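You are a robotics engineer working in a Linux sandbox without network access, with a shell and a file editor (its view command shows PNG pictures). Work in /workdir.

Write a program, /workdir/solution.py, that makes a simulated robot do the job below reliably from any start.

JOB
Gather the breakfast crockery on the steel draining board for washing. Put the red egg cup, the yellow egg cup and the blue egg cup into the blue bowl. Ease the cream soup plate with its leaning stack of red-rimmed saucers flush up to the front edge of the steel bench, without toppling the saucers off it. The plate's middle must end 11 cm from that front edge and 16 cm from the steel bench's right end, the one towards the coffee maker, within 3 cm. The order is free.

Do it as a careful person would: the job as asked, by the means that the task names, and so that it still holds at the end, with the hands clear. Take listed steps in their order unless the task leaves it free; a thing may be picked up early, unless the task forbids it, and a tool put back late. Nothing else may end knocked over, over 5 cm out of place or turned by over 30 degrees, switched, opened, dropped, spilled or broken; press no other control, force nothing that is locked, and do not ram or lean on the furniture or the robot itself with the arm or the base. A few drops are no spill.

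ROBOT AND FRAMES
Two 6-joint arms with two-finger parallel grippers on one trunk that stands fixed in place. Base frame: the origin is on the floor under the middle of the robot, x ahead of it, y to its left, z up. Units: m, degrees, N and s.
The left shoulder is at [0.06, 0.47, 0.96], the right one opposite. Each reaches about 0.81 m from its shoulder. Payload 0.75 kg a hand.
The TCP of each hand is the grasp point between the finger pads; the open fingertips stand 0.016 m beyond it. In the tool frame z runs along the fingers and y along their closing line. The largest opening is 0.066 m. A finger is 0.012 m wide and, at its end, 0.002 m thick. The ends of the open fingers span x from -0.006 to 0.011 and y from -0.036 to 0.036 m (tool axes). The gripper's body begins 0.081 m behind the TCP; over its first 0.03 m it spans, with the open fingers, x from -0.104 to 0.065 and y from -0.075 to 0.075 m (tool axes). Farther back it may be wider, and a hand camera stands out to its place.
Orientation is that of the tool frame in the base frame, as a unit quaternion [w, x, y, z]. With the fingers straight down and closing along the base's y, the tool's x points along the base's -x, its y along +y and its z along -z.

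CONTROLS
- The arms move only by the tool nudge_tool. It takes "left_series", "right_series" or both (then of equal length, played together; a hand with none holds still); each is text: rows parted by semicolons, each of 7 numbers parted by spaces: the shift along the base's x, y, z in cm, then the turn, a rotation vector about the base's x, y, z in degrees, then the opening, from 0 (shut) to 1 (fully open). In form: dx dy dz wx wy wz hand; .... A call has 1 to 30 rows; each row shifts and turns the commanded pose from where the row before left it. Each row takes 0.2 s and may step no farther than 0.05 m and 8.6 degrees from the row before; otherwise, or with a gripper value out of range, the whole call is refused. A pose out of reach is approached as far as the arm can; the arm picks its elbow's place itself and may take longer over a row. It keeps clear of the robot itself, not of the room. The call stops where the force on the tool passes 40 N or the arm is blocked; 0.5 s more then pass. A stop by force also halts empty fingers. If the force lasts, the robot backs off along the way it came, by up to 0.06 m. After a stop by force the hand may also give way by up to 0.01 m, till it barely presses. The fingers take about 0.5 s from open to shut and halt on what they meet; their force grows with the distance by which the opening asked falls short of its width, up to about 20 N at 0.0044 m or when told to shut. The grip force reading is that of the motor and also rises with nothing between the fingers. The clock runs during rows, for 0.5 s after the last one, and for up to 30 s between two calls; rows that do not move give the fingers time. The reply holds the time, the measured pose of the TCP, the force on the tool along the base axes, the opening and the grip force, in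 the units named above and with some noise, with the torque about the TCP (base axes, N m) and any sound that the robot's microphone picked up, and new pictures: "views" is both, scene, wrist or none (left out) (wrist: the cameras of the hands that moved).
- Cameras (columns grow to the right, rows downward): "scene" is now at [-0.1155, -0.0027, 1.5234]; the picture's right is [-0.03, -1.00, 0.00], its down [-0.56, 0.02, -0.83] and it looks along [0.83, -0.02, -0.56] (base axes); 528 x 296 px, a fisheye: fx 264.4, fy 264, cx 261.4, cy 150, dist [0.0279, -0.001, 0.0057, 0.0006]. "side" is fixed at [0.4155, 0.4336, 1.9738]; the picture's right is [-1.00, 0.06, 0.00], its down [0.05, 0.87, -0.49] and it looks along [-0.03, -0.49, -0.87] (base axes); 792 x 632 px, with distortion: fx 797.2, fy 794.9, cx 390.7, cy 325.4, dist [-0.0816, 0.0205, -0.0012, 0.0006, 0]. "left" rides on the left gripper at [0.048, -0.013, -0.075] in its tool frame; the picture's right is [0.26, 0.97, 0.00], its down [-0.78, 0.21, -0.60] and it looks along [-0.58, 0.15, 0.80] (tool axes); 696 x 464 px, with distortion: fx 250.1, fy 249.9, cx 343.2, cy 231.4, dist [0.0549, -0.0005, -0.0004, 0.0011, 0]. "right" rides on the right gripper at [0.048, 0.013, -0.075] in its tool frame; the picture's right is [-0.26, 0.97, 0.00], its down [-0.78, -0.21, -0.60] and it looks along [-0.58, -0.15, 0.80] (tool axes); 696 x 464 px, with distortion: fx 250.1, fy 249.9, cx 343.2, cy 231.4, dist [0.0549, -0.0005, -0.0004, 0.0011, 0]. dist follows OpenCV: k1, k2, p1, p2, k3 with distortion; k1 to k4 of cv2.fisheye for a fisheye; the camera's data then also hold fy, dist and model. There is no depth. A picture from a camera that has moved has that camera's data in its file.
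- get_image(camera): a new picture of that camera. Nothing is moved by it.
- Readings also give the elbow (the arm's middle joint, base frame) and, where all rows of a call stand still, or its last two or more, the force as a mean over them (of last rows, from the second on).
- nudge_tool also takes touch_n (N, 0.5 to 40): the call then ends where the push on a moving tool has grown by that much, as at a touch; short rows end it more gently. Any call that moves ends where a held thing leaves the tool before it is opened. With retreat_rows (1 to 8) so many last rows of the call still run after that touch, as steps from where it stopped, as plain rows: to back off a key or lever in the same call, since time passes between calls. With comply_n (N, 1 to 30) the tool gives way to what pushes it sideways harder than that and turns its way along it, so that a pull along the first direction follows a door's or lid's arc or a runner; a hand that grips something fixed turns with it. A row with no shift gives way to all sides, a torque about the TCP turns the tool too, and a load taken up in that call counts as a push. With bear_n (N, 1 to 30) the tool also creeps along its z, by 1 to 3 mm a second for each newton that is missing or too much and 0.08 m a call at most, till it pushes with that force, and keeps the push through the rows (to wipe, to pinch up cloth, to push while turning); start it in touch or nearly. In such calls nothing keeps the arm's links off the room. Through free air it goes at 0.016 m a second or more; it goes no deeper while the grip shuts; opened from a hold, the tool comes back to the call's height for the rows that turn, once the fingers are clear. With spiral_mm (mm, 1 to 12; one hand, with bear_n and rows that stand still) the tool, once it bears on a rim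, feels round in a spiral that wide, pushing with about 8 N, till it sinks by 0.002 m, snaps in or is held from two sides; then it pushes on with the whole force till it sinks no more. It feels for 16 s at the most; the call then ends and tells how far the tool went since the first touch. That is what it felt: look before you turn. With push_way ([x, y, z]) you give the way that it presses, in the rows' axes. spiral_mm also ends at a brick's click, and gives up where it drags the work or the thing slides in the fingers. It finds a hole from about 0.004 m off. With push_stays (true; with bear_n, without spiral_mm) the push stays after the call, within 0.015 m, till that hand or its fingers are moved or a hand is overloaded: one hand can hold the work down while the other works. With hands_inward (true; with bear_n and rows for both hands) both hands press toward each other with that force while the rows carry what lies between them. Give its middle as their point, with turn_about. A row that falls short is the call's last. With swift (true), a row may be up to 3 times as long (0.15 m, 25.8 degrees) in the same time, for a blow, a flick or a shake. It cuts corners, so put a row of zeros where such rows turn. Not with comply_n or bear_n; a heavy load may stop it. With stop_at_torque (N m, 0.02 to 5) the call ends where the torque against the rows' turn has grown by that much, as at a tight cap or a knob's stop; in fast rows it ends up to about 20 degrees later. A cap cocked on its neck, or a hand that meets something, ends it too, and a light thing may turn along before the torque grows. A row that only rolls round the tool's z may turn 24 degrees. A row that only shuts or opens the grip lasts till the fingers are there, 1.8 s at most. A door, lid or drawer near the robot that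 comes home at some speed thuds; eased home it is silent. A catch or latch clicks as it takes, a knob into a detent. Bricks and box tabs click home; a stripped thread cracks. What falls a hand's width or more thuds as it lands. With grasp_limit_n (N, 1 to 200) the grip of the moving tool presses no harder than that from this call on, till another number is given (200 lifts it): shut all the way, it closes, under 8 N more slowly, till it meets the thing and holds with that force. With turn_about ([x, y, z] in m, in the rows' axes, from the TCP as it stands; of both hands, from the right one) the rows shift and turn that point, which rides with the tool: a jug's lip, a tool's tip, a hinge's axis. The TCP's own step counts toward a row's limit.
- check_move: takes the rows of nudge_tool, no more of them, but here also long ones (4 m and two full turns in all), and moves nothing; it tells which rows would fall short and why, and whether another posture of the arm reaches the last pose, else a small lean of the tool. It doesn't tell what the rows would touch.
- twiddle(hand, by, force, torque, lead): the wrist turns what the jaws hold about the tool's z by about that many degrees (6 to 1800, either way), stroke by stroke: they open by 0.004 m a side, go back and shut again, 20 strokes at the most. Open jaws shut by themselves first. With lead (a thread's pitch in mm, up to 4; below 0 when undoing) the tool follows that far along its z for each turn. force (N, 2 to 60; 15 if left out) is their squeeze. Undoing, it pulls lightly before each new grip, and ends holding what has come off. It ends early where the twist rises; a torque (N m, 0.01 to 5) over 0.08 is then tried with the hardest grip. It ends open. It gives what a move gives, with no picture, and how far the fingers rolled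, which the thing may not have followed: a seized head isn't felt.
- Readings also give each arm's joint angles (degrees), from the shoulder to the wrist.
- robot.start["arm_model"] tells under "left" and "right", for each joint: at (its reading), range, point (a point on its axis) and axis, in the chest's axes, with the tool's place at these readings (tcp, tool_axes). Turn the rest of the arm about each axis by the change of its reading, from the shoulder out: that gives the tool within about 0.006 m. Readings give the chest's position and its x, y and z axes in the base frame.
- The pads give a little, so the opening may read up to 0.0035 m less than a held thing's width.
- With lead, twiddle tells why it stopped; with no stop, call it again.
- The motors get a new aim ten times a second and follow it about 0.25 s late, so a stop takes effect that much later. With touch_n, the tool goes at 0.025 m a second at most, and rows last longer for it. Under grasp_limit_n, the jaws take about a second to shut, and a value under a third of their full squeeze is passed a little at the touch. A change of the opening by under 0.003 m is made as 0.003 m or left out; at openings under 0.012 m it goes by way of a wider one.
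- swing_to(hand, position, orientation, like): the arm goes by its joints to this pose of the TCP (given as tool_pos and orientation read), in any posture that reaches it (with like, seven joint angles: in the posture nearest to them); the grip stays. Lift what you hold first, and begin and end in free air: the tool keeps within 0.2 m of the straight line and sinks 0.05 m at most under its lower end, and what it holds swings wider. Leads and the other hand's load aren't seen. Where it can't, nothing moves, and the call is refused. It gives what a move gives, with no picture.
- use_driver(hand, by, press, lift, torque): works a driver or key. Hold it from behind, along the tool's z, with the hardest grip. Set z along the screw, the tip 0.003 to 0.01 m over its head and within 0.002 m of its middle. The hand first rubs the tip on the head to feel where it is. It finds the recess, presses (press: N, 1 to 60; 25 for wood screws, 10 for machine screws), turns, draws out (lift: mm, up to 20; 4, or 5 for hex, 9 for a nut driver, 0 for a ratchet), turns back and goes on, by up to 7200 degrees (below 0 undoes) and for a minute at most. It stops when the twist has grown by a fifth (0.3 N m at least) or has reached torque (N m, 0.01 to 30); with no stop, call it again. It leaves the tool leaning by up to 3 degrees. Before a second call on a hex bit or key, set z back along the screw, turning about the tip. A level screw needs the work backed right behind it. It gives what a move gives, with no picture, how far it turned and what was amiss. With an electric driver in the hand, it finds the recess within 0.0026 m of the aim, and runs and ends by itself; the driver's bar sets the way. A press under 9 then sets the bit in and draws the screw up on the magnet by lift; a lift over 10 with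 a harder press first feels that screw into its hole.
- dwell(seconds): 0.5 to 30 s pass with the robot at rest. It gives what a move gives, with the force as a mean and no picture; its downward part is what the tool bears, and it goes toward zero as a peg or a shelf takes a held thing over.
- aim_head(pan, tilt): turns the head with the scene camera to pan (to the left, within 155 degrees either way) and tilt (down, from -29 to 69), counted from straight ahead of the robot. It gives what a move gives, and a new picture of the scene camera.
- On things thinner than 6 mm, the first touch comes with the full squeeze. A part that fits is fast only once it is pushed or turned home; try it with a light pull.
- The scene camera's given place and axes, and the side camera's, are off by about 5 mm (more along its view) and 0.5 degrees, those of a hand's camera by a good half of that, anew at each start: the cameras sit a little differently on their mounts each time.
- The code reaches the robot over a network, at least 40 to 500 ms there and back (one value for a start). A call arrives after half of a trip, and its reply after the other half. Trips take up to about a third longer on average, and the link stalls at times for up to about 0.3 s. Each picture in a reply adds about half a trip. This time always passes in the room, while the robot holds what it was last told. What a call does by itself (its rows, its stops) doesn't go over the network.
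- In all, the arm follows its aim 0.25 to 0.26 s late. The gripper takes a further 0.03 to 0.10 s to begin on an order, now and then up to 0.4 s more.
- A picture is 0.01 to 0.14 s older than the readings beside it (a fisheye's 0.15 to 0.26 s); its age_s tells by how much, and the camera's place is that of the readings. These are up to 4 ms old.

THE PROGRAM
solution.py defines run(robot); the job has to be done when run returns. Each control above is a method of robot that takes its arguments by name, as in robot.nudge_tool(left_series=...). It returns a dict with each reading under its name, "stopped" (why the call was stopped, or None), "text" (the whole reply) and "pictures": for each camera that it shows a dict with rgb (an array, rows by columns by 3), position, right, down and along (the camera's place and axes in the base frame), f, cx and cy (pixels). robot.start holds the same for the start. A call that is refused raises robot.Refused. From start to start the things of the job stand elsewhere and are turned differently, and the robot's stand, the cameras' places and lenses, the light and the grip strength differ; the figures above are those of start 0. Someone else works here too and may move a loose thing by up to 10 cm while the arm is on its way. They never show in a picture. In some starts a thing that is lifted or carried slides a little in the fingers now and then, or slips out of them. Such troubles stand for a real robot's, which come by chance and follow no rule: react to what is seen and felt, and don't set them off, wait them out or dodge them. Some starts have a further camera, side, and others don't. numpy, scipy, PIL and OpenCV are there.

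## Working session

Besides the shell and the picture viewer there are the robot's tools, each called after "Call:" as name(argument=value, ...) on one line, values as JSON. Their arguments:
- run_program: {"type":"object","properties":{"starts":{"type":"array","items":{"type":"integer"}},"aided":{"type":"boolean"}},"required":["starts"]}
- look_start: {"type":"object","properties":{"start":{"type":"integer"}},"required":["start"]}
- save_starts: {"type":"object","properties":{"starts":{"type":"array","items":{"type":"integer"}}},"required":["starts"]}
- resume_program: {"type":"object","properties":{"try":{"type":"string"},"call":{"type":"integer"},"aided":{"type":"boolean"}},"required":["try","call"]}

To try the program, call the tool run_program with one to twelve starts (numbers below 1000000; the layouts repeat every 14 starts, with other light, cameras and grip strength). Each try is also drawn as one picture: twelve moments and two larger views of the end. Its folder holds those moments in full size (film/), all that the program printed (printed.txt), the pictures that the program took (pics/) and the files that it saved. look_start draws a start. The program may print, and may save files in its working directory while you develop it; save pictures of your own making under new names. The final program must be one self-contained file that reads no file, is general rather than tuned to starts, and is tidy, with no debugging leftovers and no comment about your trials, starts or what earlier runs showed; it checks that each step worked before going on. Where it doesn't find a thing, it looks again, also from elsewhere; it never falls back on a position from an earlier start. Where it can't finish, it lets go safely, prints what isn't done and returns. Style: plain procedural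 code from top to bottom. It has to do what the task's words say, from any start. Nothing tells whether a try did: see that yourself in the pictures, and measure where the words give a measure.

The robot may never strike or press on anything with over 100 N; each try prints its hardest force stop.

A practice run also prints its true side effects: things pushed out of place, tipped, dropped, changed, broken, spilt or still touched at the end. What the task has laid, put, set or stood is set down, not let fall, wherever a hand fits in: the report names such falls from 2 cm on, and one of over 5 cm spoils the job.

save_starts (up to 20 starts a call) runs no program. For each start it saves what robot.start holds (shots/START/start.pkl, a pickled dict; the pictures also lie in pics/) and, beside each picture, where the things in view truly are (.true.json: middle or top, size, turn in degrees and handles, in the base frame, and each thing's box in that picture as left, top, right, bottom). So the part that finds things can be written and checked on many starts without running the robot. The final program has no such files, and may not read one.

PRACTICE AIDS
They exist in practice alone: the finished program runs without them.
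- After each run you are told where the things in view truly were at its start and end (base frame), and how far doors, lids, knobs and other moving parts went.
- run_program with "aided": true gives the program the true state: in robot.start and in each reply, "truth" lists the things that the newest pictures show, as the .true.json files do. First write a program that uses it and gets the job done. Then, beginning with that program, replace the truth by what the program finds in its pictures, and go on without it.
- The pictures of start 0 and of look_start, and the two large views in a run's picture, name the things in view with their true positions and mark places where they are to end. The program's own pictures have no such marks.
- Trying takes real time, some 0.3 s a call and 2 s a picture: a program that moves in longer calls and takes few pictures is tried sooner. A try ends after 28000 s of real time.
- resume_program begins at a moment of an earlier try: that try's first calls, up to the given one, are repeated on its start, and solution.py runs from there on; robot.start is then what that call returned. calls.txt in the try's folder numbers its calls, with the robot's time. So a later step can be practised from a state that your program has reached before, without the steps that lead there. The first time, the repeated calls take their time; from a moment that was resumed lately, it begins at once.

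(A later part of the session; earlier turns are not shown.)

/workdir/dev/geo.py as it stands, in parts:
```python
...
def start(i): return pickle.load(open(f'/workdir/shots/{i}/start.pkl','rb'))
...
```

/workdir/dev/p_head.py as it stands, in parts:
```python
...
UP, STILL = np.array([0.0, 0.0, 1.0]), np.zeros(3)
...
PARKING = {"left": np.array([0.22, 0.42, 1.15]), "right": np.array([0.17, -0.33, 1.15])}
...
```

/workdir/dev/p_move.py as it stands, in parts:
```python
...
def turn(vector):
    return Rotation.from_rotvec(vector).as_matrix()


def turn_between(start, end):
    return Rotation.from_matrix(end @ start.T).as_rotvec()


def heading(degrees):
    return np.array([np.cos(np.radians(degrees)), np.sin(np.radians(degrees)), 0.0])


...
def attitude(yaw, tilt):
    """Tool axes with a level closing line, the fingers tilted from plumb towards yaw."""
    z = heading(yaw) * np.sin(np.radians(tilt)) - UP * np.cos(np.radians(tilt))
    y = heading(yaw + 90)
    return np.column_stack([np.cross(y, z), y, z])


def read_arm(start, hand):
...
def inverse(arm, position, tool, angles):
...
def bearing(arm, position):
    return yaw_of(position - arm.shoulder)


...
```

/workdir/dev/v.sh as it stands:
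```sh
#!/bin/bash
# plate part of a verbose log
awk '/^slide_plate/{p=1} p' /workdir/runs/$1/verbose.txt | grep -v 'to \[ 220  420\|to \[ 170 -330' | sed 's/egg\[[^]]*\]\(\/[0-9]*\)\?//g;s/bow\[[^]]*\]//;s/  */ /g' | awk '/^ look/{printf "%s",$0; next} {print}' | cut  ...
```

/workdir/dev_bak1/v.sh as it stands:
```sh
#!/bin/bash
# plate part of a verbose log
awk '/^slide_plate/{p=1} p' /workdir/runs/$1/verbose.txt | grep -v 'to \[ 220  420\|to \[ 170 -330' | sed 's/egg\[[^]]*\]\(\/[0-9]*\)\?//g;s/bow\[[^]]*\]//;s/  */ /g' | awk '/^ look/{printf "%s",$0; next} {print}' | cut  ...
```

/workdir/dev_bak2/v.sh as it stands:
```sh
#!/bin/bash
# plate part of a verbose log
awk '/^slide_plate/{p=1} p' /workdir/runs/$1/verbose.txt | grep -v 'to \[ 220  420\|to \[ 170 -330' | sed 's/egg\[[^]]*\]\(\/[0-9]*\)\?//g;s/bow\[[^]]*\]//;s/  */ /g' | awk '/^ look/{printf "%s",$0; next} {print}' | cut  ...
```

Call:
run_program(starts=[2,6,4], aided=true)

```text
start 2: the program ran to its end; ended at 315 s after 171 calls; force stops 0; side effects: none; picture: runs/011_start2/film.png
truly, at the start (base frame, m): egg cup middle [0.305, -0.252, 0.92], turned -79.0 degrees; bowl middle [0.515, 0.069, 0.932], turned -11.0 degrees; egg cup middle [0.357, 0.001, 0.92], turned 97.0 degrees; egg cup middle [0.279, -0.037, 0.92], turned 149.0 degrees; soup plate middle [0.5, -0.15, 0.92], turned -90.0 degrees; steel draining board top [0.45, -0.08, 0.9], turned -90.0 degrees; coffee maker switch middle [0.424, -0.386, 1.01], turned to -0.0 degrees (shut 0.0, open 24.0); saucer middle [0.505, -0.161, 0.925], turned -90.0 degrees; saucer middle [0.5, -0.156, 0.916], turned -90.0 degrees; coffee maker middle [0.404, -0.505, 1.076], turned -136.0 degrees; small jar middle [0.33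, -0.378, 0.851], turned -90.0 degrees; pull-out bread board middle [0.491, -0.096, 0.836], slid to 0.0 (shut 0.0, open 0.32); coffee maker water arm with the filter lid middle [0.365, -0.55, 1.228], turned to 0.0 degrees (shut 0.0, open 75.0); filter holder middle [0.344, -0.571, 1.15], turned -116.0 degrees; coffee maker tank lid middle [0.526, -0.488, 1.274], turned to 100.0 degrees (shut 0.0, open 105.0); tap spout middle [0.694, 0.367, 1.187], turned to 18.0 degrees (shut -50.0, open 50.0)
truly, at the end (base frame, m): egg cup middle [0.491, 0.036, 0.945], turned -9.0 degrees; bowl middle [0.508, 0.062, 0.932], turned -10.0 degrees; egg cup middle [0.491, 0.081, 0.939], turned 128.0 degrees; egg cup middle [0.525, 0.06, 0.927], turned 174.0 degrees; soup plate middle [0.347, -0.141, 0.92], turned -99.0 degrees; steel draining board top [0.45, -0.08, 0.9], turned -90.0 degrees; coffee maker switch middle [0.424, -0.386, 1.01], turned to -0.0 degrees (shut 0.0, open 24.0); filter holder middle [0.344, -0.571, 1.15], turned -116.0 degrees; coffee maker water arm with the filter lid middle [0.365, -0.55, 1.228], turned to 0.0 degrees (shut 0.0, open 75.0); saucer middle [0.336, -0.143, 0.924], turned -94.0 degrees; coffee jug middle [0.346, -0.578, 1.024], turned -104.0 degrees; saucer middle [0.339, -0.143, 0.916], turned -99.0 degrees; coffee maker middle [0.404, -0.505, 1.076], turned -136.0 degrees; small jar middle [0.33, -0.378, 0.851], turned -90.0 degrees; coffee maker tank lid middle [0.526, -0.488, 1.274], turned to 100.0 degrees (shut 0.0, open 105.0); dishwasher power button middle [0.246, -0.383, 0.757], slid to -0.0 (shut 0.0, open 0.004)
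truly, parts that move: coffee maker switch turns from 0 (shut) to 24 (open) degrees: -0 at the start, -0 to -0 on the way, -0 at the end; pull-out bread board slides from 0 (shut) to 320 (open) mm: 0 at the start, 0 to 0 on the way, 0 at the end; coffee maker water arm with the filter lid turns from 0 (shut) to 75 (open) degrees: 0 at the start, 0 to 0 on the way, 0 at the end; coffee maker tank lid turns from 0 (shut) to 105 (open) degrees: 100 at the start, 100 to 100 on the way, 100 at the end; tap spout turns from -50 (shut) to 50 (open) degrees: 18 at the start, 18 to 18 on the way, 18 at the end; dishwasher power button slides from 0 (shut) to 4 (open) mm: -0 at the start, -0 to -0 on the way, -0 at the end; dishwasher start button slides from 0 (shut) to 4 (open) mm: -0 at the start, -0 to -0 on the way, -0 at the end; top sink bench drawer slides from 0 (shut) to 380 (open) mm: 0 at the start, 0 to 0 on the way, 0 at the end
Done.

start 6: the program ran to its end; ended at 318 s after 209 calls; force stops 0; side effects: none; picture: runs/011_start6/film.png
truly, at the start (base frame, m): egg cup middle [0.414, -0.16, 0.92], turned -127.0 degrees; bowl middle [0.588, 0.014, 0.932], turned 141.0 degrees; egg cup middle [0.43, 0.026, 0.92], turned -71.0 degrees; egg cup middle [0.406, -0.072, 0.92], turned 74.0 degrees; soup plate middle [0.6, -0.2, 0.92], turned -90.0 degrees; steel draining board top [0.55, -0.13, 0.9], turned -90.0 degrees; coffee maker switch middle [0.524, -0.436, 1.01], turned to -0.0 degrees (shut 0.0, open 24.0); saucer middle [0.605, -0.211, 0.925], turned -90.0 degrees; saucer middle [0.6, -0.206, 0.916], turned -90.0 degrees; small jar middle [0.43, -0.428, 0.851], turned -90.0 degrees; coffee maker middle [0.504, -0.555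, 1.076], turned -136.0 degrees; filter holder middle [0.444, -0.621, 1.15], turned -116.0 degrees; coffee maker water arm with the filter lid middle [0.465, -0.6, 1.228], turned to 0.0 degrees (shut 0.0, open 75.0); pull-out bread board middle [0.591, -0.147, 0.836], slid to 0.0 (shut 0.0, open 0.32)
truly, at the end (base frame, m): egg cup middle [0.595, 0.052, 0.956], turned -111.0 degrees; bowl middle [0.581, 0.017, 0.932], turned 143.0 degrees; egg cup middle [0.593, 0.009, 0.924], turned -53.0 degrees; egg cup middle [0.557, 0.031, 0.94], turned 72.0 degrees; soup plate middle [0.448, -0.199, 0.92], turned -93.0 degrees; steel draining board top [0.55, -0.13, 0.9], turned -90.0 degrees; saucer middle [0.452, -0.21, 0.925], turned -93.0 degrees; saucer middle [0.449, -0.205, 0.916], turned -93.0 degrees; coffee maker switch middle [0.524, -0.436, 1.01], turned to -0.0 degrees (shut 0.0, open 24.0); filter holder middle [0.444, -0.621, 1.15], turned -116.0 degrees; coffee maker water arm with the filter lid middle [0.465, -0.6, 1.228], turned to 0.0 degrees (shut 0.0, open 75.0); small jar middle [0.43, -0.428, 0.851], turned -90.0 degrees; coffee jug middle [0.446, -0.628, 1.024], turned -104.0 degrees; coffee maker middle [0.504, -0.555, 1.076], turned -136.0 degrees; dishwasher power button middle [0.346, -0.433, 0.757], slid to -0.0 (shut 0.0, open 0.004)
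truly, parts that move: coffee maker switch turns from 0 (shut) to 24 (open) degrees: -0 at the start, -0 to -0 on the way, -0 at the end; coffee maker water arm with the filter lid turns from 0 (shut) to 75 (open) degrees: 0 at the start, 0 to 0 on the way, 0 at the end; pull-out bread board slides from 0 (shut) to 320 (open) mm: 0 at the start, 0 to 0 on the way, 0 at the end; dishwasher power button slides from 0 (shut) to 4 (open) mm: -0 at the start, -0 to -0 on the way, -0 at the end; top sink bench drawer slides from 0 (shut) to 380 (open) mm: 0 at the start, 0 to 0 on the way, 0 at the end; second sink bench drawer slides from 0 (shut) to 380 (open) mm: 0 at the start, 0 to 0 on the way, 0 at the end; tap spout turns from -50 (shut) to 50 (open) degrees: 18 at the start, 18 to 18 on the way, 18 at the end; dishwasher start button slides from 0 (shut) to 4 (open) mm: -0 at the start, -0 to -0 on the way, -0 at the end
Done.

start 4: the program ran to its end; ended at 349 s after 209 calls; force stops 0; side effects: none; picture: runs/011_start4/film.png
truly, at the start (base frame, m): egg cup middle [0.426, -0.251, 0.92], turned 109.0 degrees; bowl middle [0.645, 0.075, 0.932], turned 11.0 degrees; egg cup middle [0.52, 0.086, 0.92], turned -15.0 degrees; egg cup middle [0.38, -0.041, 0.92], turned -153.0 degrees; soup plate middle [0.6, -0.15, 0.92], turned -90.0 degrees; steel draining board top [0.55, -0.08, 0.9], turned -90.0 degrees; coffee maker switch middle [0.524, -0.386, 1.01], turned to -0.0 degrees (shut 0.0, open 24.0); small jar middle [0.43, -0.378, 0.851], turned -90.0 degrees; filter holder middle [0.444, -0.571, 1.15], turned -116.0 degrees; coffee maker middle [0.504, -0.505, 1.076], turned -136.0 degrees; saucer middle [0.605, -0.161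, 0.925], turned -90.0 degrees; coffee maker water arm with the filter lid middle [0.465, -0.55, 1.228], turned to 0.0 degrees (shut 0.0, open 75.0); saucer middle [0.6, -0.156, 0.916], turned -90.0 degrees; coffee jug middle [0.446, -0.578, 1.024], turned -104.0 degrees; dishwasher power button middle [0.346, -0.383, 0.757], slid to -0.0 (shut 0.0, open 0.004); pull-out bread board middle [0.591, -0.096, 0.836], slid to 0.0 (shut 0.0, open 0.32)
truly, at the end (base frame, m): egg cup middle [0.615, 0.052, 0.957], turned 137.0 degrees; bowl middle [0.639, 0.082, 0.932], turned 11.0 degrees; egg cup middle [0.653, 0.075, 0.925], turned -10.0 degrees; egg cup middle [0.618, 0.096, 0.94], turned -142.0 degrees; soup plate middle [0.454, -0.141, 0.92], turned -90.0 degrees; steel draining board top [0.55, -0.08, 0.9], turned -90.0 degrees; filter holder middle [0.444, -0.571, 1.15], turned -116.0 degrees; coffee maker water arm with the filter lid middle [0.465, -0.55, 1.228], turned to 0.0 degrees (shut 0.0, open 75.0); coffee maker switch middle [0.524, -0.386, 1.01], turned to -0.0 degrees (shut 0.0, open 24.0); coffee jug middle [0.446, -0.578, 1.024], turned -104.0 degrees; saucer middle [0.432, -0.147, 0.926], turned -86.0 degrees; small jar middle [0.43, -0.378, 0.851], turned -90.0 degrees; saucer middle [0.446, -0.144, 0.916], turned -90.0 degrees; coffee maker middle [0.504, -0.505, 1.076], turned -136.0 degrees; dishwasher power button middle [0.346, -0.383, 0.757], slid to -0.0 (shut 0.0, open 0.004)
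truly, parts that move: coffee maker switch turns from 0 (shut) to 24 (open) degrees: -0 at the start, -0 to -0 on the way, -0 at the end; coffee maker water arm with the filter lid turns from 0 (shut) to 75 (open) degrees: 0 at the start, 0 to 0 on the way, 0 at the end; dishwasher power button slides from 0 (shut) to 4 (open) mm: -0 at the start, -0 to -0 on the way, -0 at the end; pull-out bread board slides from 0 (shut) to 320 (open) mm: 0 at the start, 0 to 0 on the way, 0 at the end; dishwasher start button slides from 0 (shut) to 4 (open) mm: -0 at the start, -0 to -0 on the way, -0 at the end; top sink bench drawer slides from 0 (shut) to 380 (open) mm: 0 at the start, 0 to 0 on the way, 0 at the end; second sink bench drawer slides from 0 (shut) to 380 (open) mm: 0 at the start, 0 to 0 on the way, 0 at the end; tap spout turns from -50 (shut) to 50 (open) degrees: 18 at the start, 18 to 18 on the way, 18 at the end
Done.
```

```bash
cd /workdir; for s in 2 4 6; do echo == $s; dev/v.sh 011_start$s | head -62; done
```

```text
== 2
slide_plate
 r t225 to [ 414 -138 1035] tilt22 err [-1 0 -8] F15 w66.1 
 look 32 right sou[ 500 -150 920] sau[ 505 -161 925]/2 sau[ 500 -156 916] camera right [ 4 -2 -3] skew [-1. -1. 0.]
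 dish plate [ 497 -153 933] [3. 0.] 1.47 err [-3 -3 -7]
 r t230 to [ 423 -147 993] tilt22 err [-1 -2 -2] F17 w0.0 
 lowered t233 [ 423 -147 983] err [-1 -3 1] 
 look 33 right sou[ 500 -150 920] sau[ 505 -161 925]/2 sau[ 500 -156 916] dish plate [ 501 -153 935] [1. 0.] 1.01 err [ 1 -3 -5]
 r t235 to [ 427 -147 972] tilt22 err [-1 1 -6] F7 w0.0 
 lowered t236 [ 427 -147 962] err [-1 0 0] 
 look 34 right sou[ 500 -150 920] sau[ 500 -156 916] sau[ 505 -161 925]/2 dish plate [ 502 -154 936] [ 0. -0.] 0.98 err [ 2 -4 -4]
 r t238 to [ 428 -148 949] tilt22 err [ 0 0 -6] F6 w0.0 
 lowered t240 [ 428 -148 939] err [-1 -1 0] 
 look 35 right sou[ 500 -150 920] sau[ 500 -156 916] sau[ 505 -161 925]/2 hooked lean -0.2 [ 502 -154 937] mark 0.79 tip r69.1 z-12.6 [ 433 -150 924]
 r t242 to [ 419 -148 936] tilt22 err [ 6 -2 0] F19 w0.0 
 look 36 right sou[ 499 -150 920] sau[ 499 -156 916] sau[ 504 -161 925]/2 hooked lean -0.1 [ 501 -154 936] mark 0.80 tip r70.4 z-15.2 [ 431 -151 921]
 r t244 to [ 413 -149 938] tilt22 err [-1 -2 0] F17 w0.0 
 look 37 right sou[ 489 -150 920] sau[ 489 -156 916] sau[ 494 -161 925]/2 hooked lean -0.3 [ 490 -154 937] mark 0.80 tip r71.7 z-14.4 [ 418 -152 923]
 r t247 to [ 397 -149 939] tilt22 err [-2 -2 0] F17 w0.0 
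 look 38 right sou[ 472 -150 920] sau[ 472 -156 916] sau[ 477 -161 925]/2 hooked lean 0.0 [ 474 -154 937] mark 0.78 tip r73.9 z-12.4 [ 400 -152 924]
 r t250 to [ 374 -150 939] tilt22 err [ 0 -1 3] F17 w0.0 
 look 39 right sou[ 454 -151 920] sau[ 455 -157 916] sau[ 459 -161 925]/2 hooked lean 0.3 [ 457 -156 936] mark 0.74 tip r77.6 z-9.8 [ 380 -152 926]
 r t252 to [ 354 -149 937] tilt22 err [1 0 5] F16 w0.0 
 look 40 right sou[ 439 -151 920] sau[ 439 -157 917] sau[ 443 -162 925]/2 hooked lean -0.1 [ 441 -156 938] mark 0.78 tip r79.3 z-9.8 [ 362 -149 928]
 r t255 to [ 336 -146 935] tilt22 err [ 1 -1 7] F16 w0.0 
 look 41 right sou[ 421 -153 923]/3 sau[ 421 -159 919]/3 sau[ 425 -164 928]/4 hooked lean 3.1 [ 423 -158 940] mark 0.76 tip r80.7 z-12.6 [ 342 -148 92
 r t258 to [ 317 -143 933] tilt22 err [-2 -1 1] F10 w0.0 
 look 42 right sou[ 399 -151 938]/20 sau[ 383 -155 937]/17 sau[ 390 -154 931]/19 hooked lean 19.1 [ 395 -156 956] mark 0.62 tip r74.3 z-36.8 [ 321 -14
 r t261 to [ 315 -144 964] tilt22 err [-8 2 -4] F9 w0.0 
 r t263 to [ 299 -152 1025] tilt21 err [ 0 1 -1] F8 w0.0 
 look 43 scene sou[ 399 -149 920] sau[ 384 -153 925]/2 sau[ 389 -152 917] scene True [ 242 -293] {'plate': [401, -144], 'bowl': [515, 68]} [0.03, 0.17
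slide_plate
 r t276 to [ 315 -125 1035] tilt22 err [-3 -2 -5] F13 w65.9 
 look 44 right sou[ 399 -149 920] sau[ 384 -153 925]/2 sau[ 389 -152 917] dish plate [ 401 -153 938] [0. 1.] 1.46 err [ 2 -4 -2]
 r t280 to [ 328 -137 998] tilt22 err [-1 -1 -1] F6 w0.0 
 lowered t283 [ 328 -137 988] err [ 0 -2 1] 
 look 45 right sou[ 399 -149 920] sau[ 384 -153 925]/2 sau[ 389 -152 917] dish plate [ 401 -153 938] [-0. 0.] 1.00 err [ 2 -4 -2]
 r t285 to [ 329 -137 974] tilt22 err [ 0 -2 -2] F5 w0.0 
 lowered t288 [ 329 -137 964] err [ 0 -1 0] 
 look 46 right sou[ 399 -149 920] sau[ 384 -153 925]/2 sau[ 389 -152 917] dish plate [ 401 -153 938] [-0. 0.] 0.87 err [ 2 -4 -2]
 r t290 to [ 329 -137 951] tilt22 err [ 0 -2 -2] F6 w0.0 
 lowered t292 [ 329 -137 941] err [ 0 -2 0] 
 look 47 right sou[ 399 -149 920] sau[ 385 -153 931]/11 sau[ 390 -152 916] hooked lean 0.1 [ 401 -154 938] mark 0.61 tip r67.9 z-11.7 [ 335 -140 926]
 r t295 to [ 321 -137 938] tilt22 err [ 7 -2 2] F18 w0.0 
 look 48 right sou[ 398 -148 920] sau[ 385 -153 931]/11 sau[ 390 -151 917] hooked lean 0.2 [ 401 -153 938] mark 0.61 tip r67.5 z-12.9 [ 335 -141 926]
 r t297 to [ 317 -137 938] tilt22 err [0 0 2] F13 w0.0 
 look 49 right sou[ 387 -147 920] sau[ 373 -151 931]/11 sau[ 378 -150 917] hooked lean 0.6 [ 390 -153 937] mark 0.59 tip r68.7 z-11.5 [ 323 -138 926]
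 r t300 to [ 301 -132 938] tilt22 err [ 0 -1 3] F14 w0.0 
 look 50 right sou[ 373 -146 920] sau[ 360 -150 931]/11 sau[ 365 -148 917] hooked lean 0.7 [ 377 -152 938] mark 0.62 tip r71.4 z-11.2 [ 308 -134 926]
 r t302 to [ 283 -127 938] tilt22 err [1 0 3] F12 w0.0 
 look 51 right sou[ 356 -143 920]/1 sau[ 342 -146 932]/11 sau[ 347 -145 917]/1 hooked lean 4.7 [ 358 -151 946] mark 0.46 tip r71.8 z-19.7 [ 290 -129 9
 r t304 to [ 277 -125 938] tilt22 err [ 0 -1 2] F11 w0.0 
 look 52 right sou[ 349 -141 923]/3 sau[ 334 -144 933]/14 sau[ 340 -143 919]/3 hooked lean 2.2 [ 350 -148 943] mark 0.54 tip r70.1 z-17.6 [ 283 -127 9
 r t307 to [ 277 -126 970] tilt23 err [-9 3 -8] F9 w0.0 
 r t309 to [ 261 -134 1025] tilt21 err [-1 2 1] F8 w0.0 
 look 53 scene sou[ 347 -141 920] sau[ 336 -143 924]/1 sau[ 339 -143 916] scene True [ 241 -293] {'plate': [350, -137], 'bowl': [516, 69]} [0.07, 0.19
== 4
slide_plate
 r t222 to [ 518 -150 1035] tilt22 err [ -3 0 -13] F25 w65.9 
 look 33 right sou[ 600 -150 920] sau[ 605 -161 925]/2 sau[ 600 -156 916] camera right [ 0 -1 3] skew [-0. 2. 0.]
 dish plate [ 600 -147 942] [-1. 1.] 1.50 err [0 3 2]
 r t226 to [ 526 -143 1002] tilt22 err [-1 -1 -8] F9 w0.0 
 lowered t228 [ 526 -143 992] err [ 0 -1 0] 
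 look 34 right sou[ 600 -150 920] sau[ 605 -161 925]/2 sau[ 600 -156 916] dish plate [ 599 -146 942] [-0. 0.] 0.99 err [-1 4 2]
 r t230 to [ 525 -142 978] tilt22 err [ 0 -1 -10] F29 w0.0 
 lowered t230 [ 525 -142 968] err [ 0 -1 0] 
 look 35 right sou[ 600 -150 920] sau[ 600 -156 916] sau[ 605 -161 925]/2 dish plate [ 599 -146 941] [-1. 0.] 0.97 err [-1 4 1]
 r t231 to [ 525 -141 953] tilt22 err [-1 -2 -3] F21 w0.0 
 lowered t235 [ 525 -141 943] err [-3 -2 1] 
 look 36 right sou[ 600 -150 920] sau[ 600 -156 916] sau[ 605 -161 925]/2 hooked lean -0.6 [ 597 -145 941] mark 0.75 tip r69.4 z-12.0 [ 528 -143 929]
 r t237 to [ 514 -142 940] tilt22 err [ 3 -2 3] F27 w0.0 
 look 37 right sou[ 599 -150 920] sau[ 600 -156 916] sau[ 604 -161 925]/2 hooked lean -0.1 [ 597 -146 940] mark 0.75 tip r74.7 z-11.4 [ 523 -145 929]
 r t239 to [ 505 -144 940] tilt22 err [ 1 -1 7] F16 w0.0 
 look 38 right sou[ 594 -151 920] sau[ 594 -157 916] sau[ 598 -162 925]/2 hooked lean 0.3 [ 593 -147 939] mark 0.75 tip r80.5 z-7.0 [ 512 -145 932]
 r t242 to [ 490 -144 938] tilt22 err [ 3 -1 11] F24 w0.0 
 look 39 right sou[ 585 -151 920] sau[ 585 -157 916] sau[ 589 -162 925]/2 hooked lean 0.3 [ 583 -147 939] mark 0.78 tip r83.5 z-5.0 [ 500 -145 934]
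 r t245 to [ 474 -143 934] tilt22 err [ 3 0 15] F22 w0.0 
 look 40 right sou[ 570 -153 922]/2 sau[ 570 -159 918]/2 sau[ 574 -164 926]/3 hooked lean 2.3 [ 569 -148 941] mark 0.80 tip r85.8 z-6.0 [ 483 -143 935
 r t248 to [ 457 -141 934] tilt22 err [ 0 0 13] F20 w0.0 
 look 41 right sou[ 553 -152 925]/5 sau[ 553 -158 922]/5 sau[ 556 -163 930]/7 hooked lean 4.8 [ 548 -147 946] mark 0.71 tip r84.4 z-12.7 [ 464 -141 93
 r t250 to [ 438 -139 934] tilt22 err [ 1 0 12] F22 w0.0 
 look 42 right sou[ 536 -149 928]/9 sau[ 536 -155 925]/9 sau[ 539 -160 934]/10 hooked lean 7.4 [ 529 -144 950] mark 0.67 tip r83.7 z-18.6 [ 445 -139 9
 r t253 to [ 439 -139 976] tilt23 err [-5 4 -2] F10 w0.0 
 r t254 to [ 426 -142 1025] tilt22 err [-2 0 1] F9 w0.0 
 look 43 scene sou[ 536 -148 920] scene True [ 340 -306] {'plate': [542, -153], 'bowl': [651, 83]} [0.0, 0.25, 0.15] {'yellow', 'red', 'blue'} way [-9
slide_plate
 r t267 to [ 454 -146 1035] tilt22 err [-5 -4 -9] F20 w65.9 
 look 44 right sou[ 536 -148 920] sau[ 540 -159 925]/2 sau[ 536 -155 916] camera right [0 0 3] skew [-1. 1. 0.]
 dish plate [ 534 -144 941] [ 0. -0.] 1.46 err [-2 4 1]
 r t272 to [ 460 -138 1000] tilt22 err [ 0 -2 -1] F8 w0.0 
 lowered t274 [ 460 -138 990] err [ 1 -1 0] 
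 look 45 right sou[ 536 -148 920] sau[ 540 -159 925]/2 sau[ 536 -155 916] dish plate [ 534 -144 940] [ 0. -0.] 0.98 err [-2 4 0]
 r t276 to [ 460 -138 977] tilt22 err [ 0 -1 -1] F8 w0.0 
 lowered t278 [ 460 -138 967] err [-1 0 0] 
 look 46 right sou[ 536 -148 920] sau[ 536 -155 916] sau[ 540 -159 925]/2 dish plate [ 534 -143 941] [ 0. -0.] 0.94 err [-2 5 1]
 r t280 to [ 460 -137 954] tilt22 err [ 1 -2 -3] F8 w0.0 
 lowered t283 [ 460 -137 944] err [ 0 -3 -1] 
 look 47 right sou[ 536 -148 920] sau[ 536 -155 916] sau[ 540 -159 925]/2 hooked lean 0.0 [ 534 -143 941] mark 0.73 tip r68.3 z-13.1 [ 465 -141 928]
 r t285 to [ 452 -140 941] tilt22 err [ 2 -2 2] F22 w0.0 
 look 48 right sou[ 536 -149 920] sau[ 536 -155 916] sau[ 540 -159 925]/2 hooked lean 0.0 [ 533 -143 941] mark 0.75 tip r73.1 z-12.8 [ 460 -142 928]
 r t287 to [ 442 -141 941] tilt22 err [ 3 -1 5] F22 w0.0 
 look 49 right sou[ 533 -149 920] sau[ 533 -155 916] sau[ 537 -160 925]/2 hooked lean 0.0 [ 530 -143 941] mark 0.75 tip r78.0 z-9.8 [ 452 -142 931]
 r t289 to [ 430 -140 940] tilt22 err [2 1 9] F13 w0.0 
 look 50 right sou[ 523 -149 920] sau[ 523 -155 916] sau[ 527 -160 925]/2 hooked lean 0.1 [ 520 -143 940] mark 0.77 tip r81.8 z-6.8 [ 438 -139 934]
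 r t292 to [ 412 -137 937] tilt22 err [ 2 -1 11] F22 w0.0 
 look 51 right sou[ 508 -147 923]/3 sau[ 508 -153 919]/3 sau[ 511 -158 927]/4 hooked lean 2.6 [ 503 -142 943] mark 0.73 tip r82.8 z-9.9 [ 420 -138 933
 r t295 to [ 394 -136 935] tilt22 err [-3 -1 -2] F15 w0.0 
 look 52 right sou[ 482 -150 943]/28 sau[ 458 -156 937]/23 sau[ 472 -153 935]/26 hooked lean 21.3 [ 471 -148 961] mark 0.35 tip r75.0 z-43.2 [ 397 -13
 r t297 to [ 391 -136 962] tilt22 err [-5 2 0] F9 w0.0 
 r t299 to [ 377 -144 1025] tilt21 err [-2 2 -1] F10 w0.0 
 look 53 scene sou[ 487 -143 920] sau[ 463 -151 927]/5 sau[ 475 -147 917]/2 scene True [ 341 -306] {'plate': [491, -147], 'bowl': [650, 82]} [0.01, 0.
slide_plate
 r t311 to [ 403 -144 1035] tilt22 err [-5 -1 -5] F17 w65.9 
 look 54 right sou[ 487 -143 920] sau[ 463 -151 927]/5 sau[ 475 -147 917]/2 camera right [ 0 -1 2] skew [-1. 1. 0.]
 dish plate [ 485 -139 942] [ 0. -0.] 1.44 err [-2 4 2]
 r t316 to [ 411 -136 1002] tilt22 err [-1 -3 -1] F9 w0.0 
 lowered t318 [ 411 -136 992] err [-2 -4 -1] 
 look 55 right sou[ 487 -143 920] sau[ 463 -151 927]/5 sau[ 475 -147 917]/2 dish plate [ 485 -138 941] [-0. 0.] 0.96 err [-2 5 1]
 r t320 to [ 411 -136 978] tilt22 err [ 1 -2 -1] F7 w0.0 
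== 6
slide_plate
 r t209 to [ 522 -196 1035] tilt22 err [ 0 -1 -12] F20 w66.0 
 look 32 right sou[ 600 -200 920] sau[ 605 -211 925]/2 sau[ 600 -206 916] camera right [-6 -1 -2] skew [ 1. 0. -0.]
 dish plate [ 600 -201 939] [ 0. -1.] 1.40 err [ 0 -1 -1]
 r t213 to [ 526 -198 999] tilt22 err [-1 -2 -7] F23 w0.0 
 lowered t215 [ 526 -198 989] err [-1 -2 -2] 
 look 33 right sou[ 600 -200 920] sau[ 605 -211 925]/2 sau[ 600 -206 916] dish plate [ 600 -201 940] [-0. -0.] 0.93 err [ 0 -1 0]
 r t217 to [ 526 -199 976] tilt22 err [ 0 -1 -3] F22 w0.0 
 lowered t221 [ 526 -199 966] err [-2 -2 0] 
 look 34 right sou[ 600 -200 920] sau[ 600 -206 916] sau[ 605 -211 925]/2 dish plate [ 600 -202 939] [-0. -0.] 0.87 err [ 0 -2 -1]
 r t222 to [ 526 -199 952] tilt22 err [-1 0 -2] F7 w0.0 
 lowered t224 [ 526 -199 942] err [0 0 0] 
 look 35 right sou[ 600 -200 920] sau[ 600 -206 916] sau[ 605 -211 925]/2 hooked lean 0.2 [ 599 -202 939] mark 0.80 tip r68.2 z-12.1 [ 531 -199 927]
 r t226 to [ 517 -199 939] tilt22 err [ 2 -2 1] F23 w0.0 
 look 36 right sou[ 600 -200 920] sau[ 600 -206 916] sau[ 604 -211 925]/2 hooked lean 0.3 [ 600 -203 939] mark 0.69 tip r74.1 z-13.5 [ 525 -201 925]
 r t228 to [ 508 -200 940] tilt22 err [ 2 -1 3] F22 w0.0 
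 look 37 right sou[ 596 -200 920] sau[ 596 -206 916] sau[ 601 -211 925]/2 hooked lean 0.2 [ 595 -203 939] mark 0.72 tip r79.5 z-10.2 [ 516 -201 929]
 r t230 to [ 494 -201 939] tilt22 err [1 0 8] F22 w0.0 
 look 38 right sou[ 585 -199 920] sau[ 586 -205 916] sau[ 590 -210 925]/2 hooked lean 0.2 [ 584 -201 939] mark 0.72 tip r82.7 z-7.1 [ 501 -201 932]
 r t232 to [ 475 -200 936] tilt22 err [ 1 -1 12] F22 w0.0 
 look 39 right sou[ 570 -198 920] sau[ 570 -204 917] sau[ 575 -209 925]/2 hooked lean 0.5 [ 569 -202 939] mark 0.69 tip r86.5 z-5.6 [ 483 -201 933]
 r t235 to [ 477 -200 978] tilt23 err [-5 3 -1] F9 w0.0 
 r t236 to [ 464 -202 1025] tilt23 err [0 3 2] F8 w0.0 
 look 40 scene sou[ 568 -198 920] scene True [ 348 -354] {'plate': [577, -197], 'bowl': [593, 19]} [0.07, 0.13, 0.21] {'blue', 'yellow', 'red'} way [-
slide_plate
 r t248 to [ 489 -194 1035] tilt22 err [-5 -2 -6] F18 w66.0 
 look 41 right sou[ 568 -198 920] sau[ 573 -209 925]/2 sau[ 569 -204 916] camera right [-6 -1 -2] skew [ 0. 1. -0.]
 dish plate [ 568 -200 938] [-0. -0.] 1.42 err [ 0 -2 -2]
 r t252 to [ 494 -198 998] tilt22 err [-2 -2 0] F8 w0.0 
 lowered t254 [ 494 -198 988] err [ 0 -1 0] 
 look 42 right sou[ 568 -198 920] sau[ 573 -209 925]/2 sau[ 569 -204 916] dish plate [ 568 -202 939] [ 0. -1.] 0.92 err [ 0 -4 -1]
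 r t256 to [ 494 -200 976] tilt22 err [ 0 -2 -2] F8 w0.0 
 lowered t258 [ 494 -200 966] err [ 0 -2 0] 
 look 43 right sou[ 568 -198 920] sau[ 569 -204 916] sau[ 573 -209 925]/2 dish plate [ 568 -202 939] [ 0. -0.] 0.81 err [ 0 -4 -1]
 r t260 to [ 494 -200 952] tilt22 err [-1 -1 -1] F7 w0.0 
 lowered t262 [ 494 -200 942] err [-1 0 0] 
 look 44 right sou[ 568 -198 920] sau[ 569 -204 916] sau[ 573 -209 925]/2 hooked lean 0.5 [ 568 -201 938] mark 0.79 tip r68.3 z-11.6 [ 500 -200 927]
 r t264 to [ 486 -200 939] tilt22 err [ 3 -4 0] F22 w0.0 
 look 45 right sou[ 568 -198 920] sau[ 568 -204 916] sau[ 573 -209 925]/2 hooked lean 0.2 [ 568 -203 939] mark 0.68 tip r73.0 z-14.4 [ 495 -204 924]
 r t265 to [ 477 -204 940] tilt22 err [ 0 -1 2] F21 w0.0 
 look 46 right sou[ 561 -198 920] sau[ 562 -204 916] sau[ 566 -209 925]/2 hooked lean 0.6 [ 561 -203 938] mark 0.73 tip r78.4 z-10.3 [ 483 -205 928]
 r t267 to [ 461 -204 940] tilt22 err [2 0 6] F18 w0.0 
 look 47 right sou[ 551 -199 920] sau[ 552 -205 916] sau[ 556 -209 925]/2 hooked lean 0.5 [ 551 -203 939] mark 0.74 tip r82.1 z-7.9 [ 469 -205 931]
 r t270 to [ 443 -204 937] tilt22 err [ 1 0 10] F20 w0.0 
 look 48 right sou[ 535 -199 920] sau[ 536 -205 917] sau[ 540 -209 925]/2 hooked lean 0.5 [ 535 -203 939] mark 0.73 tip r84.7 z-6.6 [ 450 -203 932]
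 r t272 to [ 424 -202 934] tilt22 err [ 0 1 11] F19 w0.0 
 look 49 right sou[ 517 -200 925]/6 sau[ 518 -206 922]/6 sau[ 521 -211 930]/7 hooked lean 5.6 [ 514 -206 944] mark 0.74 tip r84.3 z-14.1 [ 430 -201 93
 r t274 to [ 404 -199 933] tilt22 err [ 0 1 10] F17 w0.0 
 look 50 right sou[ 499 -201 929]/10 sau[ 499 -207 925]/10 sau[ 501 -212 933]/11 hooked lean 8.2 [ 506 -203 947] mark 0.50 tip r95.4 z-19.4 [ 411 -198
 r t277 to [ 404 -198 973] tilt23 err [-5 2 0] F9 w0.0 
 r t278 to [ 391 -203 1025] tilt23 err [-1 2 1] F10 w0.0 
 look 51 scene sou[ 498 -200 920] sau[ 502 -210 925]/2 sau[ 498 -206 916] scene True [ 351 -355] {'plate': [507, -199], 'bowl': [592, 19]} [0.06, 0.11
slide_plate
 r t290 to [ 419 -188 1035] tilt22 err [-2 -1 -3] F15 w66.0 
 look 52 right sou[ 498 -200 920] sau[ 502 -210 925]/2 sau[ 498 -206 916] camera right [-6 -1 -3] skew [ 1. 2. -1.]
 dish plate [ 497 -203 939] [-0. 1.] 1.45 err [-1 -3 -1]
 r t294 to [ 424 -194 999] tilt22 err [-3 -3 -1] F8 w0.0 
 lowered t296 [ 424 -194 989] err [-2 -2 0] 
 look 53 right sou[ 498 -200 920] sau[ 502 -210 925]/2 sau[ 498 -206 916] dish plate [ 497 -203 939] [-0. 0.] 0.93 err [-1 -3 -1]
 r t298 to [ 424 -193 975] tilt22 err [-2 -5 -3] F6 w0.0 
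 lowered t299 [ 424 -193 965] err [-2 -5 1] 
 look 54 right sou[ 498 -200 920] sau[ 502 -210 925]/2 sau[ 498 -206 916] dish plate [ 497 -202 939] [0. 1.] 0.81 err [-1 -2 -1]
```

```bash
cd /workdir/dev; cat > t20.py <<'E'
exec(open('p_head.py').read()+open('p_move.py').read()+open('p_see.py').read()+open('p_job.py').read())
import pickle,json,glob
np.set_printoptions(precision=0,suppress=True,linewidth=160)
st=pickle.load(open('../shots/0/start.pkl','rb')); arm=read_arm(st,'right'); print(np.array(st['arm_model']['right']['range']).T)
P=set()
for s in range(40):
    for f in glob.glob(f'../shots/{s}/pics/*scene.true.json'):
        t=json.load(open(f)); t=t if isinstance(t,list) else t.get('things',t)
        for o in t:
            if o['name']=='soup plate': P.add(tuple(np.round(o.get('centre',o.get('middle')),3)[:2]))
print(sorted(P))
def path(a,p0,R0,p1,R1,n=25):
    w=turn_between(R0,R1); A=[]
    for k in range(1,n+1):
        a=inverse(arm,p0+(p1-p0)*k/n,turn(w*k/n)@R0,a); A.append(a)
    return np.array(A)
for px,py in [(0.6,-0.15),(0.5,-0.15),(0.5,-0.2),(0.5,-0.1)]:
  for roll in (90,-90):
   for yaw in (-30,0,40):
    R0=attitude(bearing(arm,PARKING['right']),0); a=path(arm.at,arm.tcp,arm.tool,PARKING['right'],R0)[-1]
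    R=attitude(yaw,50)@turn(np.radians(roll)*UP); g=np.array([px,py,0.94])-0.1*heading(yaw); e=np.array([px-0.15,py+.01,0.94])-0.1*heading(yaw)
    A=path(a,PARKING['right'],R0,g-0.08*R[:,2],R); B=path(A[-1],g-0.08*R[:,2],R,g,R); C=path(B[-1],g,R,e,R); D=path(C[-1],e,R,e-0.06*R[:,2],R)
    S=np.vstack([A,B,C,D]); print(px,py,'roll',roll,'x.left %.0f'%R[1,0],'yaw',yaw,'grip',B[-1],'end',C[-1],'min',S.min(0),'max',S.max(0))
E
python t20.py
```

```text
[[-175. -104.    0.    2. -175. -105. -175.]
 [ 175.   70.    0.  178.  175.  126.  175.]]
[(np.float64(0.5), np.float64(-0.15)), (np.float64(0.5), np.float64(-0.1)), (np.float64(0.55), np.float64(-0.15)), (np.float64(0.55), np.float64(-0.1)), (np.float64(0.55), np.float64(-0.05)), (np.float64(0.6), np.float64(-0.2)), (np.float64(0.6), np.float64(-0.15))]
0.6 -0.15 roll 90 x.left 1 yaw -30 grip [ 54.  46.   0.  56. -51.  78. 185.] end [ 69.  32.   0.  80. -50.  83. 203.] min [ 50. -31.   0.  51. -51.  59.   5.] max [ 75.  46.   0. 110.   0. 106. 203.]
0.6 -0.15 roll 90 x.left 1 yaw 0 grip [ 48.  22.   0.  97. -62.  40. 180.] end [ 67.  11.   0. 115. -64.  52. 198.] min [ 44. -31.   0.  97. -65.  40.   3.] max [ 75.  22.   0. 118.   3. 106. 198.]
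0.6 -0.15 roll 90 x.left 1 yaw 40 grip [ 24.  14.   0. 110.  60.  14.  21.] end [  40.   -5.    0.  136.  202.    1. -112.] min [  20.  -31.    0.  102.    2.    0. -267.] max [ 48.  14.   0. 141. 357. 107.  32.]
0.6 -0.15 roll -90 x.left -1 yaw -30 grip [ 54.  46.   0.  56. -51.  78.   5.] end [ 70.  32.   0.  80. -50.  83.  23.] min [ 53. -29.   0.  51. -51.  78.   0.] max [ 75.  46.   0. 101.  -2. 108.  23.]
0.6 -0.15 roll -90 x.left -1 yaw 0 grip [ 48.  22.   0.  97. -62.  41.   0.] end [ 67.  11.   0. 115. -64.  52.  18.] min [ 48. -30.   0.  97. -65.  41. -10.] max [ 75.  22.   0. 116.  -2. 107.  18.]
0.6 -0.15 roll -90 x.left -1 yaw 40 grip [  24.   14.    0.  110.   60.   14. -159.] end [  41.   -5.    0.  136.  208.    1. -298.] min [  22.  -31.    0.  102.  -10.    0. -446.] max [ 51.  14.   0. 141. 357. 107.  -4.]
0.5 -0.15 roll 90 x.left 1 yaw -30 grip [ 64.  34.   0.  77. -51.  79. 198.] end [ 81.  28.   0.  88. -46.  88. 213.] min [ 52. -31.   0.  69. -51.  65.   6.] max [ 86.  34.   0. 114.   0. 106. 213.]
0.5 -0.15 roll 90 x.left 1 yaw 0 grip [ 60.  13.   0. 112. -65.  47. 193.] end [ 84.   7.   0. 121. -59.  63. 207.] min [ 49. -32.   0. 103. -65.  47.   4.] max [ 92.  13.   0. 124.   2. 106. 207.]
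0.5 -0.15 roll 90 x.left 1 yaw 40 grip [ 33.   0.   0. 129.  84.   6.   1.] end [  60.  -18.    0.  148.  274.   15. -171.] min [  26.  -34.    0.  103.    2.    1. -203.] max [ 66.   0.   0. 151. 308. 107.  53.]
0.5 -0.15 roll -90 x.left -1 yaw -30 grip [ 64.  34.   0.  77. -51.  80.  18.] end [ 81.  28.   0.  88. -46.  88.  33.] min [ 54. -29.   0.  69. -51.  80.   1.] max [ 86.  34.   0. 101.  -2. 108.  33.]
0.5 -0.15 roll -90 x.left -1 yaw 0 grip [ 60.  13.   0. 112. -65.  47.  13.] end [ 84.   7.   0. 121. -59.  63.  27.] min [ 54. -30.   0. 102. -65.  47.  -2.] max [ 92.  13.   0. 121.  -2. 108.  27.]
0.5 -0.15 roll -90 x.left -1 yaw 40 grip [  33.    0.    0.  129.   84.    6. -179.] end [  60.  -18.    0.  148.  274.   15. -351.] min [  31.  -34.    0.  102.  -14.    1. -383.] max [ 66.   0.   0. 151. 308. 107.  -3.]
0.5 -0.2 roll 90 x.left 1 yaw -30 grip [ 61.  26.   0.  90. -53.  74. 201.] end [ 80.  19.   0. 102. -46.  84. 216.] min [ 52. -32.   0.  85. -53.  64.   6.] max [ 86.  26.   0. 117.   0. 106. 216.]
0.5 -0.2 roll 90 x.left 1 yaw 0 grip [ 55.   6.   0. 122. -69.  42. 195.] end [ 83.  -1.   0. 131. -61.  61. 209.] min [ 47. -35.   0. 103. -69.  42.   4.] max [ 92.   6.   0. 131.   2. 106. 209.]
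0.5 -0.2 roll 90 x.left 1 yaw 40 grip [ 24.  -4.   0. 134.  87.  13.  -8.] end [ 51. -27.   0. 155. 105.  -8.  -8.] min [ 17. -46.   0. 103.   2. -24. -52.] max [ 55.  -4.   0. 156. 150. 107.  29.]
0.5 -0.2 roll -90 x.left -1 yaw -30 grip [ 61.  26.   0.  90. -53.  74.  21.] end [ 80.  19.   0. 102. -46.  84.  36.] min [ 54. -30.   0.  85. -53.  74.   1.] max [ 86.  26.   0. 102.  -2. 108.  36.]
0.5 -0.2 roll -90 x.left -1 yaw 0 grip [ 55.   6.   0. 122. -69.  42.  15.] end [ 83.  -1.   0. 131. -61.  61.  29.] min [ 53. -30.   0. 102. -69.  42.  -4.] max [ 92.   6.   0. 131.  -2. 108.  29.]
0.5 -0.2 roll -90 x.left -1 yaw 40 grip [  24.   -4.    0.  134.   87.   12. -188.] end [  51.  -27.    0.  155.  105.   -9. -188.] min [  19.  -46.    0.  103.  -12.  -24. -232.] max [ 55.  -4.   0. 156. 150. 107.  -4.]
0.5 -0.1 roll 90 x.left 1 yaw -30 grip [ 66.  44.   0.  59. -50.  86. 194.] end [ 82.  37.   0.  72. -45.  94. 208.] min [ 52. -31.   0.  47. -50.  66.   7.] max [ 87.  45.   0. 111.   0. 106. 208.]
0.5 -0.1 roll 90 x.left 1 yaw 0 grip [ 63.  20.   0. 101. -61.  51. 191.] end [ 84.  14.   0. 109. -57.  65. 204.] min [ 51. -31.   0. 101. -61.  50.   5.] max [ 91.  20.   0. 119.   2. 106. 204.]
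0.5 -0.1 roll 90 x.left 1 yaw 40 grip [ 40.   5.   0. 123.  -1.   2.  91.] end [ 66.  -9.   0. 140. -85.  20. 192.] min [ 33. -31.   0. 102. -89.   2.   2.] max [ 72.   5.   0. 143.  20. 107. 192.]
0.5 -0.1 roll -90 x.left -1 yaw -30 grip [ 66.  44.   0.  59. -50.  86.  14.] end [ 82.  37.   0.  72. -45.  94.  28.] min [ 54. -29.   0.  47. -50.  86.   2.] max [ 87.  45.   0. 101.  -2. 108.  28.]
0.5 -0.1 roll -90 x.left -1 yaw 0 grip [ 63.  20.   0. 101. -61.  51.  11.] end [ 84.  15.   0. 109. -57.  65.  24.] min [ 54. -30.   0. 101. -61.  51.  -0.] max [ 91.  20.   0. 109.  -2. 108.  24.]
0.5 -0.1 roll -90 x.left -1 yaw 40 grip [ 40.   5.   0. 123.  -5.   2. -85.] end [ 66.  -9.   0. 140. -85.  20.  12.] min [ 40. -31.   0. 102. -89.   2. -89.] max [ 72.   5.   0. 143.  -1. 107.  12.]
```

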